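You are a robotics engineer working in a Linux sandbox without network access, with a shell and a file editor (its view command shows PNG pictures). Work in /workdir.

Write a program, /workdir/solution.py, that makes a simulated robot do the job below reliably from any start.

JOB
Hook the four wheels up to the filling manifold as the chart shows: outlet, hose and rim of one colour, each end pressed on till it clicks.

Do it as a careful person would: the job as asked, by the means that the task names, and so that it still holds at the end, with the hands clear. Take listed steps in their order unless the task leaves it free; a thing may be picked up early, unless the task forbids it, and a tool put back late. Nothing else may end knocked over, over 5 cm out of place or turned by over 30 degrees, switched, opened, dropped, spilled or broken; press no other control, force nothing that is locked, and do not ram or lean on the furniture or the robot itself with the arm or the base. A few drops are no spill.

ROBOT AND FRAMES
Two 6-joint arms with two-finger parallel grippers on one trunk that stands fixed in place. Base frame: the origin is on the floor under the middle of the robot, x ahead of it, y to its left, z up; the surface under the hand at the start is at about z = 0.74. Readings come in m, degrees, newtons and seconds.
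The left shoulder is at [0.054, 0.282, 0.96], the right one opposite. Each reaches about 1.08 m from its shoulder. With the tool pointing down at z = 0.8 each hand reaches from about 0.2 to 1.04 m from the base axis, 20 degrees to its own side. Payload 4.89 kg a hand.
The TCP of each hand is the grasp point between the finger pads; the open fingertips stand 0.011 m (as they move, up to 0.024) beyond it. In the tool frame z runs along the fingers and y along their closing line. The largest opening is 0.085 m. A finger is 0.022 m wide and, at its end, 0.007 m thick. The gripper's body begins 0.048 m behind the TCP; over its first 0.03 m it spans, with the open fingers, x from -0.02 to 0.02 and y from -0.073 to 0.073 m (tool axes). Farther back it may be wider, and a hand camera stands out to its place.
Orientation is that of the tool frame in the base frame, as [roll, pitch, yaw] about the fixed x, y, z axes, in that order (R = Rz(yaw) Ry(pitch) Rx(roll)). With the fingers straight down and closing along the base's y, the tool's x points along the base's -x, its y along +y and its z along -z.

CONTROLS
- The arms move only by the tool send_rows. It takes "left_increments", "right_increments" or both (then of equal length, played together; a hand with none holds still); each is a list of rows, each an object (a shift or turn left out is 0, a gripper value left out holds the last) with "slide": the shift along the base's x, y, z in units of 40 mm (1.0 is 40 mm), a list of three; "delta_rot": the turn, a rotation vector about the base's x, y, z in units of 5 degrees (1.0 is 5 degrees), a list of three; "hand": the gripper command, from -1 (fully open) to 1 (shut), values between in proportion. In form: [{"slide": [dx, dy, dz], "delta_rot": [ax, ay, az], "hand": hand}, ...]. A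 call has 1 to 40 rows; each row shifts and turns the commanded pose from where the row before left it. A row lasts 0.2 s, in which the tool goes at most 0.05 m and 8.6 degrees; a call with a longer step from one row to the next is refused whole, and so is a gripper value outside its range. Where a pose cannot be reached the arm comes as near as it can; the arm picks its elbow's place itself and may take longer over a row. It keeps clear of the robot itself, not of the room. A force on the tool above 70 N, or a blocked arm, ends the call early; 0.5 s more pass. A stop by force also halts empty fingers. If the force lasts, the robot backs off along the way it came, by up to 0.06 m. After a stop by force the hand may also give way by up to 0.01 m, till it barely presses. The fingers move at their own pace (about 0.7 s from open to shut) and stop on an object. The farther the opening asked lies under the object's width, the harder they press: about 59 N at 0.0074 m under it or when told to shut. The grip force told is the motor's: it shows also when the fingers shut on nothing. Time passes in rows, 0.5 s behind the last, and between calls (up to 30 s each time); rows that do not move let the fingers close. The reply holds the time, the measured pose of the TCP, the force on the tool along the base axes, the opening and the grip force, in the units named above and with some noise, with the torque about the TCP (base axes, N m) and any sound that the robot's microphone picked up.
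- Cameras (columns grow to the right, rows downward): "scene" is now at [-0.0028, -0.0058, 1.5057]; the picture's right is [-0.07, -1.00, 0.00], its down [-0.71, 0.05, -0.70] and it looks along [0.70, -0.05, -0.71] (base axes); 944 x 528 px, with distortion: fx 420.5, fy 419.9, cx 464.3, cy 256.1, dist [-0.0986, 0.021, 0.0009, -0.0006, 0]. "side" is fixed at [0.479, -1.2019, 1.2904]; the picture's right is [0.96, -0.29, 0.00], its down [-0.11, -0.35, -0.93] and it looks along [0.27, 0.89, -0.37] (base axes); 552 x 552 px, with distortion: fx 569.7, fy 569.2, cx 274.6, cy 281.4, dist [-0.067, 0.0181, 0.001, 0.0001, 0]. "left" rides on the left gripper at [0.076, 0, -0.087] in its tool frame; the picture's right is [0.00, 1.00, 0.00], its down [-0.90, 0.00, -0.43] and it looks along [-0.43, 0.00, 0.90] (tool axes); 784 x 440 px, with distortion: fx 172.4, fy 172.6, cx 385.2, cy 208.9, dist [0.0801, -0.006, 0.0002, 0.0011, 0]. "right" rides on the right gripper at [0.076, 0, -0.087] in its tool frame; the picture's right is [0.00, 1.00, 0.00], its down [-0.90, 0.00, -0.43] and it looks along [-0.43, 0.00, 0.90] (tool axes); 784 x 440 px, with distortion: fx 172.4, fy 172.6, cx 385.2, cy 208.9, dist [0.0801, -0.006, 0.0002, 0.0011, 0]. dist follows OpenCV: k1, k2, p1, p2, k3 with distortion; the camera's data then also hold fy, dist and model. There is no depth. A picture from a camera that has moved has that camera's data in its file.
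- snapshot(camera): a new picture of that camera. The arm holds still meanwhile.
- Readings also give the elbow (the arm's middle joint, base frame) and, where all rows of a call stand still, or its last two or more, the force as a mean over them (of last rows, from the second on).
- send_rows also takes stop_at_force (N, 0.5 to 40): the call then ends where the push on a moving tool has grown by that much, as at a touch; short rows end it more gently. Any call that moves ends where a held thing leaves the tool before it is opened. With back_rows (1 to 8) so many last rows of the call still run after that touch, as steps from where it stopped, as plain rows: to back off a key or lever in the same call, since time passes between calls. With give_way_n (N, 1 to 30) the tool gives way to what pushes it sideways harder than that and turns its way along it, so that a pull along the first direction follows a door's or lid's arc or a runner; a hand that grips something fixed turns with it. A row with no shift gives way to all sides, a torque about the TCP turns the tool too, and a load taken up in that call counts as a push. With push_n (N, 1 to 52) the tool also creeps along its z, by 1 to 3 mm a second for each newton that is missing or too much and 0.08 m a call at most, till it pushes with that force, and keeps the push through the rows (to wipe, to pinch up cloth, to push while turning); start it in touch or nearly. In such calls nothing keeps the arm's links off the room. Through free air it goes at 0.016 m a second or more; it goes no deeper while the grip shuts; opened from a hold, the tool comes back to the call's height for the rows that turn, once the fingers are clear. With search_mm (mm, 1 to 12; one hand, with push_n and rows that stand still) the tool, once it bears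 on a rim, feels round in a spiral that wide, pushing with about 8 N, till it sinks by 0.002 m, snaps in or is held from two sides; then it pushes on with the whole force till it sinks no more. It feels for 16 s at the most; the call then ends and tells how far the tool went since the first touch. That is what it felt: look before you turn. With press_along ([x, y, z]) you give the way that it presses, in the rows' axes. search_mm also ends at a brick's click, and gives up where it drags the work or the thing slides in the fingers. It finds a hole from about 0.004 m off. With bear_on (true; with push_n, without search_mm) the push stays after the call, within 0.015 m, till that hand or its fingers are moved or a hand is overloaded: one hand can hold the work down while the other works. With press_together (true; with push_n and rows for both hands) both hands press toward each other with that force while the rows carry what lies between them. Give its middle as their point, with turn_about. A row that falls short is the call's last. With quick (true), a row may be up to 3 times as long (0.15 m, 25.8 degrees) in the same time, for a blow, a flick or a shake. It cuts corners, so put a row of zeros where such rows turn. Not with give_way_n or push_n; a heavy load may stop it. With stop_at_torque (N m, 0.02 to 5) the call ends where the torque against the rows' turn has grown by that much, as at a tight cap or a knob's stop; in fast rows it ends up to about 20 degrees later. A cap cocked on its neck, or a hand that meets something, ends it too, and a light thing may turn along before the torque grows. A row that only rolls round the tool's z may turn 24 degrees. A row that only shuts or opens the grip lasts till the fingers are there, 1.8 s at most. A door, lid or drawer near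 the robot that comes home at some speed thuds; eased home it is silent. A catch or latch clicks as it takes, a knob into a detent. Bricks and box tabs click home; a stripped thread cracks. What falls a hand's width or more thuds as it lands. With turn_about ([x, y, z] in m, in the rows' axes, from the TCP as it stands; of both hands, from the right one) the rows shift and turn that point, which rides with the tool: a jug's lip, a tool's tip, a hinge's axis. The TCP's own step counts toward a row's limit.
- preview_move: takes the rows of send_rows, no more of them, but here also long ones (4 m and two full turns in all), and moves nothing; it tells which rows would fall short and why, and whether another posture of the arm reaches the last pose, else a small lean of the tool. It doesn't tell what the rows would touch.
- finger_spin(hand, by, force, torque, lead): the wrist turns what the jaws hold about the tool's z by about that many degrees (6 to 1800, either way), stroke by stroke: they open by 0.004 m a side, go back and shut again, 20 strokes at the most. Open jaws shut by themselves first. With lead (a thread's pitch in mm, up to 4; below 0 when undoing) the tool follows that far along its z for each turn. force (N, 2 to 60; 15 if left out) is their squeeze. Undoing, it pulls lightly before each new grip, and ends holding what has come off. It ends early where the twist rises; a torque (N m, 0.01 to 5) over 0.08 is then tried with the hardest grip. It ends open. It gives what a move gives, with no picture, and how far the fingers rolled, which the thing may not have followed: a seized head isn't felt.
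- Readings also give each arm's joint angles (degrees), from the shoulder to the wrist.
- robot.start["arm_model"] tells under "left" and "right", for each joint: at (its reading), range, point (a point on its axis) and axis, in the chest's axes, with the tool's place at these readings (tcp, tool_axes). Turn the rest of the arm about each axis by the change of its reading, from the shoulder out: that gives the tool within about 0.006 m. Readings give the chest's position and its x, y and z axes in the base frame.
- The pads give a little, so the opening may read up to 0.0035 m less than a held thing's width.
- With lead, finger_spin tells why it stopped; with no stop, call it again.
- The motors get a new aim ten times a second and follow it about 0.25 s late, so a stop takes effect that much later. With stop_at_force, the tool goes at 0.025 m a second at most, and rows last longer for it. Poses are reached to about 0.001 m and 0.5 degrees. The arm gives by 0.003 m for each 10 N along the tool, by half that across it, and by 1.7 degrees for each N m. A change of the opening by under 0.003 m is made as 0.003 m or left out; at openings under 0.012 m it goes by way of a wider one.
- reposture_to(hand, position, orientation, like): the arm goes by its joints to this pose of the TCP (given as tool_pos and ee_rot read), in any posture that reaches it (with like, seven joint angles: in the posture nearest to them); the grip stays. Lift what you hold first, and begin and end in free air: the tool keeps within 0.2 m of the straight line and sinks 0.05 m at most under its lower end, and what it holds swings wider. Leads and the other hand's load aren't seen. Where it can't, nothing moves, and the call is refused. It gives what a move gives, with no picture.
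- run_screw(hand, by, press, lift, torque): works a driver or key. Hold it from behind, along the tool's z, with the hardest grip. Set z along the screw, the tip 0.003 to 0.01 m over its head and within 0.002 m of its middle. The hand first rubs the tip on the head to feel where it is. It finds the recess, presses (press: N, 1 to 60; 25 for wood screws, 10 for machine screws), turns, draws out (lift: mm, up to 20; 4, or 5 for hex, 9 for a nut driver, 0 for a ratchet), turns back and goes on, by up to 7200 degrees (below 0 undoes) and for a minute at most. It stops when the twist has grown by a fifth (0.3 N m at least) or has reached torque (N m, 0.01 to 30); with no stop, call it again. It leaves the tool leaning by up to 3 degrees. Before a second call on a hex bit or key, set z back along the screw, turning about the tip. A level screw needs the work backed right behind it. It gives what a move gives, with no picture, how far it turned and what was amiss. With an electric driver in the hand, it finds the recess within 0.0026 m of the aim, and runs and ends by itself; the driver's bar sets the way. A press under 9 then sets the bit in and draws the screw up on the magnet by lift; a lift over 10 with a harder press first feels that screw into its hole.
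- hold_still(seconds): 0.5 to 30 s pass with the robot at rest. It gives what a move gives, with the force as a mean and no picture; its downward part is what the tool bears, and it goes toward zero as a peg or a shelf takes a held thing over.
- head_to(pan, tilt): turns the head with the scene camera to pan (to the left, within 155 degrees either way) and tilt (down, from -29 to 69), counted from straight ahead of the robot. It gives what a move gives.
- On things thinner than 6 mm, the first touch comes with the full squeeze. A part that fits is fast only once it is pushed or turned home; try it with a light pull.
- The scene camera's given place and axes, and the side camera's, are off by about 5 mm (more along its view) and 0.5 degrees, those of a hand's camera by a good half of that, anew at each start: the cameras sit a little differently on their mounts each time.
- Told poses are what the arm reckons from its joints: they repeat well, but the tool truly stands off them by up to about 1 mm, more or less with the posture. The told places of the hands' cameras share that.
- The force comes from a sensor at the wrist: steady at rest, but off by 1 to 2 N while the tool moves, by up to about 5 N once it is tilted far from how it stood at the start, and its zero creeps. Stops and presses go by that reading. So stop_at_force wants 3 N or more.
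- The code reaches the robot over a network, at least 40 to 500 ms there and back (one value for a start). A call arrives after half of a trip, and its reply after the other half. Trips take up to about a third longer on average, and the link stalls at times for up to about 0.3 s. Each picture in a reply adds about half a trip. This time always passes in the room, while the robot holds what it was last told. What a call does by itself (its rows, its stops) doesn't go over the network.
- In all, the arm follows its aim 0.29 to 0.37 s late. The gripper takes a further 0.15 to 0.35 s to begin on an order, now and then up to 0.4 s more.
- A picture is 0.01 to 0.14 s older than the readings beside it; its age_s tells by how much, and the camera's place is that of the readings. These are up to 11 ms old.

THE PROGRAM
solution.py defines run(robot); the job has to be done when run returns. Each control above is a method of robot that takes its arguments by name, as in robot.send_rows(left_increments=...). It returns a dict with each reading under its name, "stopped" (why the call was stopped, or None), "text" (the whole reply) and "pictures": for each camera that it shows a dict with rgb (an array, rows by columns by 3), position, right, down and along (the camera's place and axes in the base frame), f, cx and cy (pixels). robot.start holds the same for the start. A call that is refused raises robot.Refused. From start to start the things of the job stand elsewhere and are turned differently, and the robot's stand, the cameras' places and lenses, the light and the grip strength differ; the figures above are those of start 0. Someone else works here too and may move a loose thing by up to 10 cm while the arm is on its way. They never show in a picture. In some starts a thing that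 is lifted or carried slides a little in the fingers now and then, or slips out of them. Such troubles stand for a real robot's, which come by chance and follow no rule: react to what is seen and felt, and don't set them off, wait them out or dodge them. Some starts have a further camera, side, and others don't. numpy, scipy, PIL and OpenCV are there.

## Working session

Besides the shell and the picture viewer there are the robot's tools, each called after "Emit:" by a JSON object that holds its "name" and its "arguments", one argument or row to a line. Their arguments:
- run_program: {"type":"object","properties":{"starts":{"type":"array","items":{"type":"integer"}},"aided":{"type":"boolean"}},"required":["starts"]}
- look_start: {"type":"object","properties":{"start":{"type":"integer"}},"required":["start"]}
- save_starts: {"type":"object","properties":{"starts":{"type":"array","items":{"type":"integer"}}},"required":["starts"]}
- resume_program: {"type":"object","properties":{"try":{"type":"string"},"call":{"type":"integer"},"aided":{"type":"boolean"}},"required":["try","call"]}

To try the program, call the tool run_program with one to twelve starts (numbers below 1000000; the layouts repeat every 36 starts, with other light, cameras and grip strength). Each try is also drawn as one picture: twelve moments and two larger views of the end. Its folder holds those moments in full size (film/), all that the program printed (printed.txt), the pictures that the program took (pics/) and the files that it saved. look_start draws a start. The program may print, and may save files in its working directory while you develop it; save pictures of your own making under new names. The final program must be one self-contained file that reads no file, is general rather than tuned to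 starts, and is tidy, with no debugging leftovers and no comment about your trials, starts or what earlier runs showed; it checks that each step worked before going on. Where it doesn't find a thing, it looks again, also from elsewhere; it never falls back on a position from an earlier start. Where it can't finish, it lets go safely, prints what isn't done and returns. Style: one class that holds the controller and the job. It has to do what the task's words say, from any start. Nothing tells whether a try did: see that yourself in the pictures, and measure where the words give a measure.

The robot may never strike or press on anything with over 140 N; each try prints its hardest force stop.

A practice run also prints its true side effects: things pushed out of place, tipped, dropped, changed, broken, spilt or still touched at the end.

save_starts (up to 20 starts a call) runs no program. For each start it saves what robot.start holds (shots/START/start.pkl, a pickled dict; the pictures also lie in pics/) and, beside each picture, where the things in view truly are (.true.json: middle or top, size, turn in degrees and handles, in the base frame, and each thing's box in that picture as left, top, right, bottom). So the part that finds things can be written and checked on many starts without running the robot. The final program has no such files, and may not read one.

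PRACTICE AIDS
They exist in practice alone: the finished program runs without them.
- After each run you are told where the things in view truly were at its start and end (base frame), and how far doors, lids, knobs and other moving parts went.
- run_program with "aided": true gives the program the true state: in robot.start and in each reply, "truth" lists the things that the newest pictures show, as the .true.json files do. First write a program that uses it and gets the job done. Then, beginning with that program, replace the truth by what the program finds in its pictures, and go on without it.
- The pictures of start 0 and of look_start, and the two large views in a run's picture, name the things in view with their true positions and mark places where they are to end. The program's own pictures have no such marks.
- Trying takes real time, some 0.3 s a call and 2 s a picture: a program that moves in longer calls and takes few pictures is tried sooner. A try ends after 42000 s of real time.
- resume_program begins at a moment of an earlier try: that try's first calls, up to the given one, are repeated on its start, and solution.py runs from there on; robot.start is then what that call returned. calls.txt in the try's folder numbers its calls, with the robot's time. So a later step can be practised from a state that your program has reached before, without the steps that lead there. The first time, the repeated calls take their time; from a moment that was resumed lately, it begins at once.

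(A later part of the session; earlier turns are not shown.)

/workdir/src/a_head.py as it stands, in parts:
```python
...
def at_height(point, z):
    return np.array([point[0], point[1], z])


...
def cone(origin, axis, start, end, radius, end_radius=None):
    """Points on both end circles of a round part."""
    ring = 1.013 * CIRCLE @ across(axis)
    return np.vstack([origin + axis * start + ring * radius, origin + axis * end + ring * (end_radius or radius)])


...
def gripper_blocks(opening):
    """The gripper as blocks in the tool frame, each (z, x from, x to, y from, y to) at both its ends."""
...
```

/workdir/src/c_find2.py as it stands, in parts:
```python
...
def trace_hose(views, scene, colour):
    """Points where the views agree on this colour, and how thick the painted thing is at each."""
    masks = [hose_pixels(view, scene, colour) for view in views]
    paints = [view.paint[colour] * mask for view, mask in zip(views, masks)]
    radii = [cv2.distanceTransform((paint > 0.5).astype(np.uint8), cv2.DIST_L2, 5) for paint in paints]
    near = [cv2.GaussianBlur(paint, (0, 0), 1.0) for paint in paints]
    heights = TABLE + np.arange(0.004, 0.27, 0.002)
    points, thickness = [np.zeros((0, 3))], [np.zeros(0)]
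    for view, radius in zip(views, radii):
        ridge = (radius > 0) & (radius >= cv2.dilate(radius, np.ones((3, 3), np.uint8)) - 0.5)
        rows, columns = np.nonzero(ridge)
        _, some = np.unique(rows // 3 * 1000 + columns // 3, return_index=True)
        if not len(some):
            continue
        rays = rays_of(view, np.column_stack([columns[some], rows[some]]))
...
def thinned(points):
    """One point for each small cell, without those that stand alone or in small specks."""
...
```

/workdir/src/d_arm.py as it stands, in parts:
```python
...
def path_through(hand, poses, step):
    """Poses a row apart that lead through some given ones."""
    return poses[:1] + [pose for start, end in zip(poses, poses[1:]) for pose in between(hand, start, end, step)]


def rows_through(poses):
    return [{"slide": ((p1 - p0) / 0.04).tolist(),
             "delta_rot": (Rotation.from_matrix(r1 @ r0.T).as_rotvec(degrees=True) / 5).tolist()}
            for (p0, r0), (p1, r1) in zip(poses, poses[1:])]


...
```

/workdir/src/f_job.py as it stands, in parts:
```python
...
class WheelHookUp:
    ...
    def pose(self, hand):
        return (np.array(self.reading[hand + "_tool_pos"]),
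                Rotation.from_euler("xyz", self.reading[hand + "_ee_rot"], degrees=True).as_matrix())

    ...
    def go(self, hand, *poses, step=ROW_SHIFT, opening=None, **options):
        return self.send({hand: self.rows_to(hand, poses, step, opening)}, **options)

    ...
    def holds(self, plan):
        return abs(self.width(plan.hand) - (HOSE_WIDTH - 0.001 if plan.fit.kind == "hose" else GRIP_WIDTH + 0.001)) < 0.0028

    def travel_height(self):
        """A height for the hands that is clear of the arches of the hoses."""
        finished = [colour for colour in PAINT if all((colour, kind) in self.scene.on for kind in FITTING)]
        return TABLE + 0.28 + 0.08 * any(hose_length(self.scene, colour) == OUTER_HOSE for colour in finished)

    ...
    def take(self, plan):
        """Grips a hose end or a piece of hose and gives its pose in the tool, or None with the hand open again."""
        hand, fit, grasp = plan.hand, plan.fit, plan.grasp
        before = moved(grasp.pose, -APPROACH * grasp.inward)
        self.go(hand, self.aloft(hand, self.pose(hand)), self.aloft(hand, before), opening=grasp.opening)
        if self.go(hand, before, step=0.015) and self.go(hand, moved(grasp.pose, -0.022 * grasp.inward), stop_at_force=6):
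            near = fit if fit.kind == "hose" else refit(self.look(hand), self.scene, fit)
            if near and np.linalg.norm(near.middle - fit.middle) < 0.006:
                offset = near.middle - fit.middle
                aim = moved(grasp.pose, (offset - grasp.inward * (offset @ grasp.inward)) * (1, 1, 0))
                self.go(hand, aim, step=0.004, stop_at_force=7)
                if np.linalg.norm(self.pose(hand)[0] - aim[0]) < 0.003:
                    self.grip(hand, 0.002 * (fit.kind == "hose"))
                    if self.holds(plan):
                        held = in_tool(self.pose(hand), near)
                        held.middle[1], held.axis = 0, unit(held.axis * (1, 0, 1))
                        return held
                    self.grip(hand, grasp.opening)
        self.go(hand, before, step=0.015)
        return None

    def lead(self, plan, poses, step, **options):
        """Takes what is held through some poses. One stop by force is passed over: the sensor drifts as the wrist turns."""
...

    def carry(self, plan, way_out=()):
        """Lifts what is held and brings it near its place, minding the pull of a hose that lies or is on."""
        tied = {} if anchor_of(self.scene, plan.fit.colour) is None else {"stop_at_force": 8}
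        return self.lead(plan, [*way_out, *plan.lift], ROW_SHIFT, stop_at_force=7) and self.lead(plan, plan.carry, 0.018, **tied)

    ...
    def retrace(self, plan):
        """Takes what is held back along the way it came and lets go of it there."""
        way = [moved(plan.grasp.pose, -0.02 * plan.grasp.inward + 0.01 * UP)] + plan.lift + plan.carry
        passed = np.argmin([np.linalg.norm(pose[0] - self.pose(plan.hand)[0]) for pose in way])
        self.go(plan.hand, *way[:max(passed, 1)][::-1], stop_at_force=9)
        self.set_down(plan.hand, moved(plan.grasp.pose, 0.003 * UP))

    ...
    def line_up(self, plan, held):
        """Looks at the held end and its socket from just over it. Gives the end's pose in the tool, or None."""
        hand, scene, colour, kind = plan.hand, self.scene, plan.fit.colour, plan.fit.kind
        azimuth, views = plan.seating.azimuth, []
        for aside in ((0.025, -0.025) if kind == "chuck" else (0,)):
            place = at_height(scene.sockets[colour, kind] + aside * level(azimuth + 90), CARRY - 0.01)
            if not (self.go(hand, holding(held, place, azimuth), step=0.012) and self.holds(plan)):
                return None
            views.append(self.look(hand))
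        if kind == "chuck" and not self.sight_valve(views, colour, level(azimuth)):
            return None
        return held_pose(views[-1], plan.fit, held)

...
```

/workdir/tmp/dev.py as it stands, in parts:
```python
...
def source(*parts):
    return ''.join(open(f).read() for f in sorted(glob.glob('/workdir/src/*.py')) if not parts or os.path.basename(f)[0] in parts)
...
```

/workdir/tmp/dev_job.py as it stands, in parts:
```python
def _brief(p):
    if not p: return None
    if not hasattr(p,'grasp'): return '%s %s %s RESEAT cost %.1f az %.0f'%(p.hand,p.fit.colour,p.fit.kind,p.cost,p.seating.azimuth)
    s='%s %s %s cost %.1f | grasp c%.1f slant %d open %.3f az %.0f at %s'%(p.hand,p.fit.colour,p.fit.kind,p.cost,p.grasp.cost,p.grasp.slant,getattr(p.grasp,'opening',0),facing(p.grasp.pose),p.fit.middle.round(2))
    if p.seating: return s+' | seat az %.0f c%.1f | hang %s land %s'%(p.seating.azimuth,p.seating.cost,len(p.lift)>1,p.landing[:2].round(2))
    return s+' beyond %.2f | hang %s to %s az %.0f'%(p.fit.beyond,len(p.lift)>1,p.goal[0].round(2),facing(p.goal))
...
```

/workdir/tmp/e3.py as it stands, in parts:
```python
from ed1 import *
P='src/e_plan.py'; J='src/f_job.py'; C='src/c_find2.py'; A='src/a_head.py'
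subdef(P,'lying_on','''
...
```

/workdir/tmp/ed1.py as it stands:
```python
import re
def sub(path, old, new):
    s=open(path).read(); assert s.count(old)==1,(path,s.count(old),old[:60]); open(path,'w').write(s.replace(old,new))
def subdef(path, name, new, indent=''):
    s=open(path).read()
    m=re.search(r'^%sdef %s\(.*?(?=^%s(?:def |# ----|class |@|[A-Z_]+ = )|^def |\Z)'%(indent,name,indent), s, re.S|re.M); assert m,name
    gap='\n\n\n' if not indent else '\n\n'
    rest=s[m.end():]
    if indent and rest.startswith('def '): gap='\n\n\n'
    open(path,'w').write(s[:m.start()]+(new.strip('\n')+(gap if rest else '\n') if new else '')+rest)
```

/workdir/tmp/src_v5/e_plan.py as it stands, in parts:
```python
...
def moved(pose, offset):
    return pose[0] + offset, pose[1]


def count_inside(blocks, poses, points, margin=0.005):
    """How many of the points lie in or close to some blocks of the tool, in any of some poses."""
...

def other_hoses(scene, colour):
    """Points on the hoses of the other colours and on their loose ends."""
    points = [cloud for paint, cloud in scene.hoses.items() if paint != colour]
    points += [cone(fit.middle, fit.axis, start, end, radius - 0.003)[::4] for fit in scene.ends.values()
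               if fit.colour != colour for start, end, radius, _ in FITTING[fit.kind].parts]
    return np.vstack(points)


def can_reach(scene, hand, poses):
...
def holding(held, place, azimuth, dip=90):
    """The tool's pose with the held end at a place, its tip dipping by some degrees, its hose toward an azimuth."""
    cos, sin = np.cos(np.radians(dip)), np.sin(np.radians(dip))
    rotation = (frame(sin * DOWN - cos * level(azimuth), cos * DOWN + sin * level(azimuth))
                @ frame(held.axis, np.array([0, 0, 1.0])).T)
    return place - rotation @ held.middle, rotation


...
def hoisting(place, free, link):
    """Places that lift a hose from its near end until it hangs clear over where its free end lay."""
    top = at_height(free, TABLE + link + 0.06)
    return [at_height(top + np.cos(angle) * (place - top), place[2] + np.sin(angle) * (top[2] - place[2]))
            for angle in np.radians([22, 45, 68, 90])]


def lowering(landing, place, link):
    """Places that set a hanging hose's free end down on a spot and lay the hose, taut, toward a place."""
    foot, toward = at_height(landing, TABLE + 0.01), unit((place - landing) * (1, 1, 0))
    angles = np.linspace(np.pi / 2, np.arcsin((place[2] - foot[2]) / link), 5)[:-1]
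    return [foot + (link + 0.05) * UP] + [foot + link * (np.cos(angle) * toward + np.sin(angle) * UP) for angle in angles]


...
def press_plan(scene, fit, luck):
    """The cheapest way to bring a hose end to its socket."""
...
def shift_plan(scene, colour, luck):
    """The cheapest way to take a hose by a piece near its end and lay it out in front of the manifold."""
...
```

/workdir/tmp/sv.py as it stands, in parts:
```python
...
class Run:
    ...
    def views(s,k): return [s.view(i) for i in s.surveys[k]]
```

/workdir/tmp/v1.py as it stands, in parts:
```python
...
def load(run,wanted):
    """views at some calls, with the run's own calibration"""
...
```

```bash
cd /workdir && python3 - <<'EOF'
import cv2,glob,numpy as np
fs=sorted(glob.glob('runs/028_start49/pics/*scene.png')); print(fs)
ims=[cv2.resize(cv2.imread(f)[40:300,230:630],None,fx=1.15,fy=1.15) for f in fs]
for im,f in zip(ims,fs): cv2.putText(im,f[-13:-10],(5,20),0,0.7,(0,0,255),2)
while len(ims)%4: ims.append(ims[0]*0)
cv2.imwrite('tmp/o.png',np.vstack([np.hstack(ims[i:i+4]) for i in range(0,len(ims),4)]))
EOF
```

```text
['runs/028_start49/pics/159_scene.png', 'runs/028_start49/pics/161_scene.png', 'runs/028_start49/pics/163_scene.png', 'runs/028_start49/pics/165_scene.png', 'runs/028_start49/pics/167_scene.png', 'runs/028_start49/pics/169_scene.png', 'runs/028_start49/pics/171_scene.png', 'runs/028_start49/pics/173_scene.png', 'runs/028_start49/pics/175_scene.png', 'runs/028_start49/pics/177_scene.png', 'runs/028_start49/pics/179_scene.png', 'runs/028_start49/pics/181_scene.png', 'runs/028_start49/pics/184_scene.png', 'runs/028_start49/pics/186_scene.png', 'runs/028_start49/pics/188_scene.png']
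```

View /workdir/tmp/o.png

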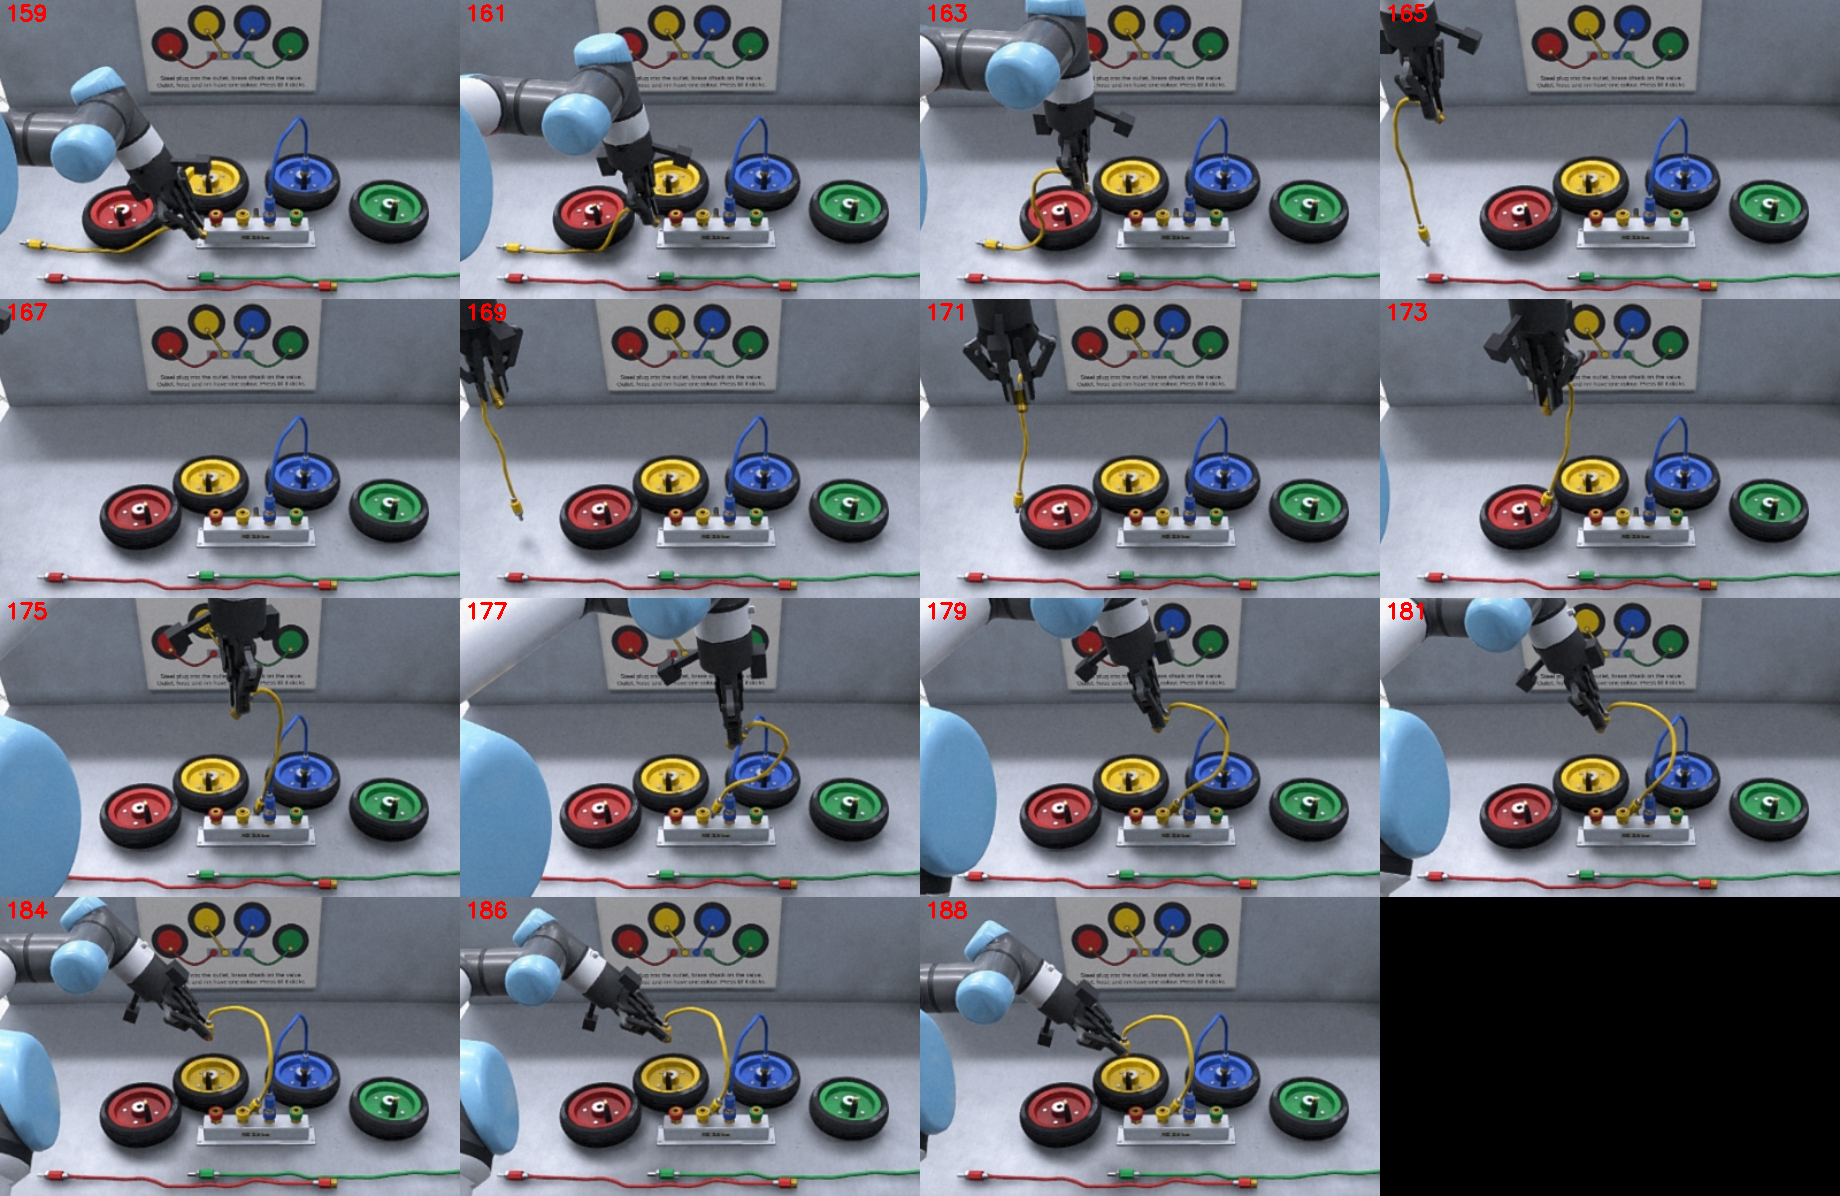

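```bash
cd /workdir && cp -r src tmp/src_v6 && cat > tmp/e30.py <<'EOF'
from ed1 import *
F='src/f_job.py'
sub('src/c_find2.py',"np.arange(0.004, 0.27, 0.002)","np.arange(0.004, 0.31, 0.002)")
sub(F,"if all((colour, kind) in self.scene.on for kind in FITTING)]\n        return TABLE + 0.28","if all((colour, kind) in self.pressed for kind in FITTING)]\n        return TABLE + 0.28")
subdef(F,'lead','''    def lead(self, plan, poses, step):
        """Takes what is held through some poses and tells whether it got there.

        The force sensor drifts as the wrist turns, so a stop counts as a snag only if it comes again after a step back.
        """
        path, stop = path_through(plan.hand, [self.pose(plan.hand), *poses], step), -np.inf
        start = 0
        while not self.go(plan.hand, *path[start + 1:], step=step, stop_at_force=5) and self.holds(plan):
            last_stop, stop = stop, start + nearest(path[start:], self.pose(plan.hand))
            if stop <= last_stop + 1:
                return False
            start = max(stop - 2, 0)
            self.go(plan.hand, path[start], step=step)
        return self.holds(plan)
''','    ')
subdef(F,'carry','''    def carry(self, plan, way_out=()):
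        """Lifts what is held and brings it near its place."""
        return self.lead(plan, [*way_out, *plan.lift], ROW_SHIFT) and self.lead(plan, plan.carry, 0.018)
''','    ')
sub(F,"""        passed = np.argmin([np.linalg.norm(pose[0] - self.pose(plan.hand)[0]) for pose in way])
        self.go(plan.hand, *way[:max(passed, 1)][::-1], stop_at_force=9)""","""        self.go(plan.hand, *way[:max(nearest(way, self.pose(plan.hand)), 1)][::-1], stop_at_force=9)""")
sub('src/d_arm.py','''def rows_through(poses):''','''def nearest(poses, pose):
    """The index of the one among some poses that is most like a given one."""
    return np.argmin([np.linalg.norm(position - pose[0]) + 0.05 * np.linalg.norm(rotation - pose[1])
                      for position, rotation in poses])


def rows_through(poses):''')
sub(F,"""            if not (self.go(hand, holding(held, place, azimuth), step=0.012) and self.holds(plan)):
                return None
""","""            self.go(hand, holding(held, place, azimuth), step=0.012, stop_at_force=7)
            if not self.holds(plan):
                return None
""")
sub(F,"if self.go(hand, before, step=0.015) and self.go(hand, moved(grasp.pose, -0.022 * grasp.inward), stop_at_force=6):",
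      "if self.go(hand, before, stop_at_force=6) and self.go(hand, moved(grasp.pose, -0.022 * grasp.inward), stop_at_force=6):")
subdef('src/e_plan.py','other_hoses','''def other_hoses(scene, colour):
    """Points on the other colours' hoses and loose ends. The tops of arches count thrice, as the gripper hooks under them."""
    points = [cloud for paint, cloud in scene.hoses.items() if paint != colour]
    points += 2 * [cloud[cloud[:, 2] > TABLE + 0.19] for cloud in points]
    points += [cone(fit.middle, fit.axis, start, end, radius - 0.003)[::4] for fit in scene.ends.values()
               if fit.colour != colour for start, end, radius, _ in FITTING[fit.kind].parts]
    return np.vstack(points)
''','')
EOF
PYTHONPATH=tmp python3 tmp/e30.py && ./build.sh && grep -n "def take" -A22 src/f_job.py | head -30; grep -h "side effects" -r runs/026_start50/*.txt | head
```

```text
162:    def take(self, plan):
163-        """Grips a hose end or a piece of hose and gives its pose in the tool, or None with the hand open again."""
164-        hand, fit, grasp = plan.hand, plan.fit, plan.grasp
165-        before = moved(grasp.pose, -APPROACH * grasp.inward)
166-        self.go(hand, self.aloft(hand, self.pose(hand)), self.aloft(hand, before), opening=grasp.opening)
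167-        if self.go(hand, before, stop_at_force=6) and self.go(hand, moved(grasp.pose, -0.022 * grasp.inward), stop_at_force=6):
168-            near = fit if fit.kind == "hose" else refit(self.look(hand), self.scene, fit)
169-            if near and np.linalg.norm(near.middle - fit.middle) < 0.006:
170-                offset = near.middle - fit.middle
171-                aim = moved(grasp.pose, (offset - grasp.inward * (offset @ grasp.inward)) * (1, 1, 0))
172-                self.go(hand, aim, step=0.004, stop_at_force=7)
173-                if np.linalg.norm(self.pose(hand)[0] - aim[0]) < 0.003:
174-                    self.grip(hand, 0.002 * (fit.kind == "hose"))
175-                    if self.holds(plan):
176-                        held = in_tool(self.pose(hand), near)
177-                        held.middle[1], held.axis = 0, unit(held.axis * (1, 0, 1))
178-                        return held
179-                    self.grip(hand, grasp.opening)
180-        self.go(hand, before, step=0.015)
181-        return None
182-
183-    def lead(self, plan, poses, step):
184-        """Takes what is held through some poses and tells whether it got there.
--
369:    def take_ferrule(self, plan):
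370-        """Closes the pads on a standing end's ferrule, going higher or lower if they meet its grip or its hose."""
371-        for _ in range(3):
372-            self.grip(plan.hand, 0.002)
373-            too_wide = self.width(plan.hand) - FERRULE_WIDTH
374-            if abs(too_wide) < 0.0025:
```

```bash
cd /workdir && cat > tmp/e31.py <<'EOF'
from ed1 import *
F='src/f_job.py'
sub(F,"""        if self.go(hand, before, stop_at_force=6) and self.go(hand, moved(grasp.pose, -0.022 * grasp.inward), stop_at_force=6):
""","""        if not self.go(hand, before, stop_at_force=6):
            return None
        if self.go(hand, moved(grasp.pose, -0.022 * grasp.inward), stop_at_force=6):
""")
EOF
PYTHONPATH=tmp python3 tmp/e31.py && ./build.sh && cat > tmp/rp.py <<'EOF'
import sys; sys.path.insert(0,'tmp')
from sv import *
import os,time
exec(source()); G=globals()
exec(open('tmp/dev_job.py').read().split('def _fit')[0])
np.set_printoptions(precision=3,suppress=True)
def scene_of(run,k):
    f='tmp/cache_%s_%d.pkl'%(run,k)
    if not os.path.exists(f):
        R=Run('runs/'+run,G); scene=pickle.load(open('runs/%s/scene%02d.pkl'%(run,k),'rb')); views=R.views(k-1)
        for colour in PAINT: scene.hoses[colour]=thinned(trace_hose(views,scene,colour)[0])
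        pickle.dump(scene,open(f,'wb'))
    return pickle.load(open(f,'rb'))
if __name__=='__main__':
  for a in sys.argv[1:]:
    run,k=a.split(':'); k=int(k); scene=scene_of(run,k)
    old=[l for l in open('runs/%s/log.txt'%run) if l.startswith('STEP %d '%k)][0]
    colour,kind=old.split()[3:5]
    t=time.time()
    p=shift_plan(scene,colour,lambda:0) if kind=='hose' else press_plan(scene,scene.ends[colour,kind],lambda:0)
    print(a,sorted(scene.on),'\n   ',old.strip(),'\n    NEW   ',_brief(p),'%.1fs'%(time.time()-t))
    if p:
        path=path_through(p.hand,[p.grasp.pose]+p.lift+p.carry+[p.goal],0.03)
        print('      touches',{c:count_inside(gripper_blocks(GRIP_WIDTH),path,h) for c,h in scene.hoses.items() if c!=colour})
EOF
python3 tmp/rp.py 024_start96:7 024_start84:10 024_start42:5 026_start50:11 026_start67:15 026_start53:6
```

```text
024_start96:7 [('red', 'chuck'), ('red', 'plug'), ('yellow', 'plug')] 
    STEP 7 left yellow chuck cost 3.7 | grasp c0.0 slant 45 open 0.036 az 1 at [0.71 0.21 0.76] | seat az -100 c0.0 | hang False land [0.8  0.03] 
    NEW    right yellow chuck cost 4.1 | grasp c0.5 slant 55 open 0.036 az 8 at [0.71 0.21 0.76] | seat az 90 c0.0 | hang False land [0.8  0.03] 1.6s
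      touches {'red': np.int64(15), 'green': np.int64(0), 'blue': np.int64(0)}
024_start84:10 [('red', 'chuck'), ('red', 'plug'), ('yellow', 'plug')] 
    STEP 10 left yellow chuck cost 5.3 | grasp c0.9 slant 55 open 0.036 az -52 at [0.69 0.27 0.75] | seat az -90 c0.0 | hang False land [0.8  0.03] 
    NEW    right yellow chuck cost 11.4 | grasp c2.7 slant 45 open 0.027 az -51 at [0.69 0.27 0.75] | seat az 70 c0.0 | hang False land [0.8  0.03] 1.8s
      touches {'red': np.int64(34), 'green': np.int64(0), 'blue': np.int64(0)}
024_start42:5 [('red', 'chuck'), ('red', 'plug'), ('yellow', 'plug')] 
    STEP 5 left yellow chuck cost 3.3 | grasp c0.1 slant 45 open 0.036 az -31 at [0.69 0.18 0.75] | seat az -90 c0.0 | hang False land [ 0.8  -0.02] 
    NEW    right yellow chuck cost 4.9 | grasp c0.5 slant 55 open 0.036 az -26 at [0.69 0.18 0.75] | seat az 80 c0.0 | hang False land [ 0.8  -0.02] 1.1s
      touches {'red': np.int64(22), 'green': np.int64(0), 'blue': np.int64(0)}
026_start50:11 [('green', 'chuck'), ('green', 'plug'), ('red', 'chuck'), ('red', 'plug'), ('yellow', 'chuck'), ('yellow', 'plug')] 
    STEP 11 left blue hose cost 2.5 | grasp c0.7 slant 90 open 0.036 az -86 at [ 0.79 -0.05  0.74] beyond 0.06 | hang False to [0.76 0.58 0.78] az -90 
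    NEW    right blue hose cost 3.7 | grasp c1.8 slant 90 open 0.027 az 90 at [ 0.78 -0.25  0.74] beyond 0.06 | hang False to [ 0.78 -0.39  0.78] az 90 4.0s
      touches {'red': np.int64(0), 'green': np.int64(0), 'yellow': np.int64(0)}
026_start67:15 [('blue', 'chuck'), ('blue', 'plug'), ('green', 'chuck'), ('green', 'plug'), ('red', 'plug'), ('yellow', 'chuck'), ('yellow', 'plug')] 
    STEP 15 left red hose cost 5.1 | grasp c1.8 slant 65 open 0.036 az 4 at [ 0.68 -0.28  0.81] beyond 0.09 | hang False to [0.71 0.32 0.77] az -72 
    NEW    left red hose cost 4.9 | grasp c1.7 slant 65 open 0.036 az 17 at [ 0.68 -0.28  0.82] beyond 0.09 | hang False to [0.71 0.32 0.77] az -72 10.9s
      touches {'green': np.int64(28), 'blue': np.int64(0), 'yellow': np.int64(0)}Traceback (most recent call last):
  File "/workdir/tmp/rp.py", line 20, in <module>
    p=shift_plan(scene,colour,lambda:0) if kind=='hose' else press_plan(scene,scene.ends[colour,kind],lambda:0)
                                                                              ~~~~~~~~~~^^^^^^^^^^^^^
KeyError: ('green', 'plug')
```

```bash
cd /workdir && cat > tmp/e32.py <<'EOF'
from ed1 import *
P='src/e_plan.py'
sub(P,"top = at_height(free, TABLE + link + 0.06)","top = at_height(free, TABLE + link + 0.1)")
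sub(P,"return [foot + (link + 0.05) * UP] + [","return [foot + (link + 0.09) * UP] + [")
EOF
PYTHONPATH=tmp python3 tmp/e32.py && ./build.sh final && python3 -m pyflakes solution.py 2>&1 | head; awk 'length>120' solution.py | wc -l; awk 'length>120 {print NR": "length}' solution.py | tr '\n' ' '; python3 - <<'EOF'
import ast,re
src=open('solution.py').read(); t=ast.parse(src)
names=[]
for n in ast.walk(t):
    if isinstance(n,ast.FunctionDef): names.append(n.name)
for n in t.body:
    if isinstance(n,ast.Assign):
        for x in ast.walk(n.targets[0]):
            if isinstance(x,ast.Name): names.append(x.id)
    if isinstance(n,(ast.Import,ast.ImportFrom)): names+= [a.asname or a.name for a in n.names]
print([n for n in names if len(re.findall(r'\b'+n+r'\b',src))<2])
EOF
```

```text
python3.13: No module named pyflakes
35
360: 122 406: 121 450: 122 473: 124 533: 121 563: 127 571: 121 576: 122 590: 121 629: 124 693: 122 699: 122 844: 126 999: 130 1043: 122 1053: 123 1103: 122 1116: 130 1120: 126 1144: 121 1145: 123 1154: 141 1196: 130 1197: 135 1215: 127 1230: 122 1268: 131 1321: 124 1346: 124 1358: 133 1362: 124 1386: 131 1423: 122 1539: 121 1550: 121 ['__init__']
```

```bash
cd /workdir && for f in src/*.py; do awk -v f=$f 'length>120 {print f":"NR": "$0}' $f; done; for f in src/*.py; do echo $f; head -c 60 $f | od -c | head -2; tail -c 10 $f | od -c | head -1; done
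```

```text
src/c_find.py:15:     return np.stack(np.meshgrid(np.arange(0.45, 1.25, step), np.arange(-0.8, 0.8, step), [z], indexing="ij"), -1)[:, :, 0]
src/c_find.py:61:     patches = [patch_around(view, solids((0, 0))[0][0], [image], mask) for view, image, mask in zip(views, dark, inside)]
src/c_find.py:105:     patches = [patch_around(view, np.vstack([points for points, _ in outlet_solids(top)]), view.paint.values(), view.open)
src/c_find2.py:18:         gaps += [post(scene.wheels[colour], TYRE_RADIUS, TYRE_TOP), post(scene.sockets[colour, "chuck"], 0.0065, VALVE_TOP),
src/c_find2.py:78:         score[(np.abs(offset @ scene.manifold.front + 0.04) > 0.35) | (np.abs(offset @ scene.manifold.along) > 0.65)] = 0
src/c_find2.py:108:     return [(cone(middle, axis, start, end, radius), values[material]) for start, end, radius, material in FITTING[kind].parts]
src/c_find2.py:116:         patch = patch_around(view, outline, [view.paint[colour], view.paint["yellow"]], hose_pixels(view, scene, colour))
src/c_find2.py:121:             patch.weight = patch.weight * (clearance(scene, view.place + rays[:, None] * ranges[:, None]).min(1) > -0.001)
src/c_find2.py:135: def fit_fitting(patches, colour, kind, middle, axis, spread=(0.006, 0.006, 0.006, 0.5, 0.5), toward=None, resting=False):
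src/c_find2.py:174:         x, _ = fit_solids(lambda x: [(points + x @ aside, values) for points, values in solids], [patch], [0.001, 0.001], 3)
src/c_find2.py:238:     """A hose end fitted anew in one close view, which leaves its depth and slope; None if it is gone or the other end."""
src/c_find2.py:244:         fit = fit_fitting(patches, fit.colour, fit.kind, fit.middle, fit.axis, (0.003, 0.0001, 0.003, 0.003, 0.1), toward)
src/e_plan.py:34:     """Points on the other colours' hoses and loose ends. The tops of arches count thrice, as the gripper hooks under them."""
src/e_plan.py:189:     crowd = sum((np.linalg.norm(points - spot, axis=1) < 0.025).sum() for paint, points in scene.hoses.items() if paint != colour)
src/e_plan.py:233:     return [foot + (link + 0.09) * UP] + [foot + link * (np.cos(angle) * toward + np.sin(angle) * UP) for angle in angles]
src/e_plan.py:243:     polar = [(bearing(scene, place - anchor), min(np.linalg.norm((place - anchor)[:2]), radius)) for place in (start, end)]
src/e_plan.py:293:             sweep = sweeping(scene, anchor, piece.middle, place, 0.55 * run, min(CARRY + piece.beyond, CARRY + 0.4 * run))
src/e_plan.py:306:                                   (hoisting(piece.middle, free, link), lowering(place + (link + 0.07) * toward, place, link), 2)):
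src/e_plan.py:310:                 cost += (near_cost + towing + landing_cost(scene, colour, line[-1]) + 20 * (link - (landing - place) @ toward)
src/e_plan.py:334:     """A rank for each end to put on and each hose to lay anew. A hose that covers or crowds another may go before it."""
src/e_plan.py:335:     turns = {colour: turn_of(scene, colour) for colour in PAINT if any((colour, kind) not in scene.on for kind in FITTING)}
src/e_plan.py:344:         ranks[colour, "hose"] = 4.5 + min([rank + delay] + [turns[other] + delay / 4 for one, other in covering + crowding if one == colour])
src/e_plan.py:386:                                     carry=way_of(sweep[1:] + [via], turned_to(anchor, sweep, azimuths)[1:] + [azimuths[1]], [90]),
src/e_plan.py:387:                                     cost=cost + before + 0.3 * (wrap(seating.azimuth - azimuth_of(anchor - seating.place)) / 45) ** 2))
src/e_plan.py:405:              for hand, seating in product(SIDE, seatings_of(scene, fit, held, opening)) if can_reach(scene, hand, seating.way)]
src/e_plan.py:420:                                 cost=grasp.cost + laying.cost + 30 * piece.beyond + abs(azimuths[1] - azimuths[0]) / 360))
src/e_plan.py:458:             plans += [plan for hand, grasp in chosen.items() if grasp for plan in laying_plans(scene, hand, piece, grasp, layings)]
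src/f_job.py:52:             part = {hand + "_increments": (own + [{}] * (count - len(own)))[first:first + 40] for hand, own in rows.items()}
src/f_job.py:77:         return abs(self.width(plan.hand) - (HOSE_WIDTH - 0.001 if plan.fit.kind == "hose" else GRIP_WIDTH + 0.001)) < 0.0028
src/f_job.py:89:         poses = {hand: self.aloft(hand, (np.array([place[0], place[1] * side, 0]), leaning(0, lean))) for hand, side in SIDE.items()}
src/f_job.py:93:         """Lifts the empty hand out of the work, slipping aside if a hose has caught on it, and takes it to its own side."""
src/f_job.py:117:         return [make_view(picture, self.mounts[hand], self.told_places[hand], OPEN) for hand in SIDE for picture in pictures[hand]]
src/f_job.py:154:             scene.ends.update({(colour, fit.kind): fit for fit in find_fittings(views, scene, colour, points, thickness)})
src/f_job.py:270:             self.send({hand: self.rows_to(hand, [(placed(self.pose(hand), tip) - rotation @ tip, rotation)]) + [{}] * 2})
src/f_job.py:281:         """Pushes lightly, then firmly, and tells whether the end is in its socket: not on the mouth, nor slid off it."""
src/a_head.py
0000000   "   "   "   H   o   o   k   s       f   o   u   r       w   h
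0000020   e   e   l   s       u   p       t   o       a       f   i   l
0000000   0   )   ,       z   ]   )  \n  \n  \n
src/b_vision.py
0000000   #       -   -   -   -   -   -   -   -   -   -   -   -   -   -
0000020   -   -   -   -   -   -   -   -   -   -   -   -   -   -   -   -
0000000   p   a   t   c   h   e   s   )  \n  \n
src/c_find.py
0000000  \n   #       -   -   -   -   -   -   -   -   -   -   -   -   -
0000020   -   -   -   -   -   -   -   -   -   -   -   -   -   -   -   -
0000000   p   s   (   x   )   )   )   )  \n  \n
src/c_find2.py
0000000  \n   d   e   f       c   l   e   a   r   a   n   c   e   (   s
0000020   c   e   n   e   ,       p   o   i   n   t   s   )   :  \n    
0000000   c   e       >       0   .   7   5  \n
src/d_arm.py
0000000  \n   #       -   -   -   -   -   -   -   -   -   -   -   -   -
0000020   -   -   -   -   -   -   -   -   -   -   -   -   -   -   -   -
0000000   5   ,       -   1   ]   )   )  \n  \n
src/e_plan.py
0000000  \n   #       -   -   -   -   -   -   -   -   -   -   -   -   -
0000020   -   -   -   -   -   -   -   -   -   -   -   -   -   -   -   -
0000000   e   ,       p   l   a   n   s   )  \n
src/f_job.py
0000000  \n   #       -   -   -   -   -   -   -   -   -   -   -   -   -
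0000020   -   -   -   -   -   -   -   -   -   -   -   -   -   -   -   -
0000000   t   )   .   w   o   r   k   (   )  \n
```

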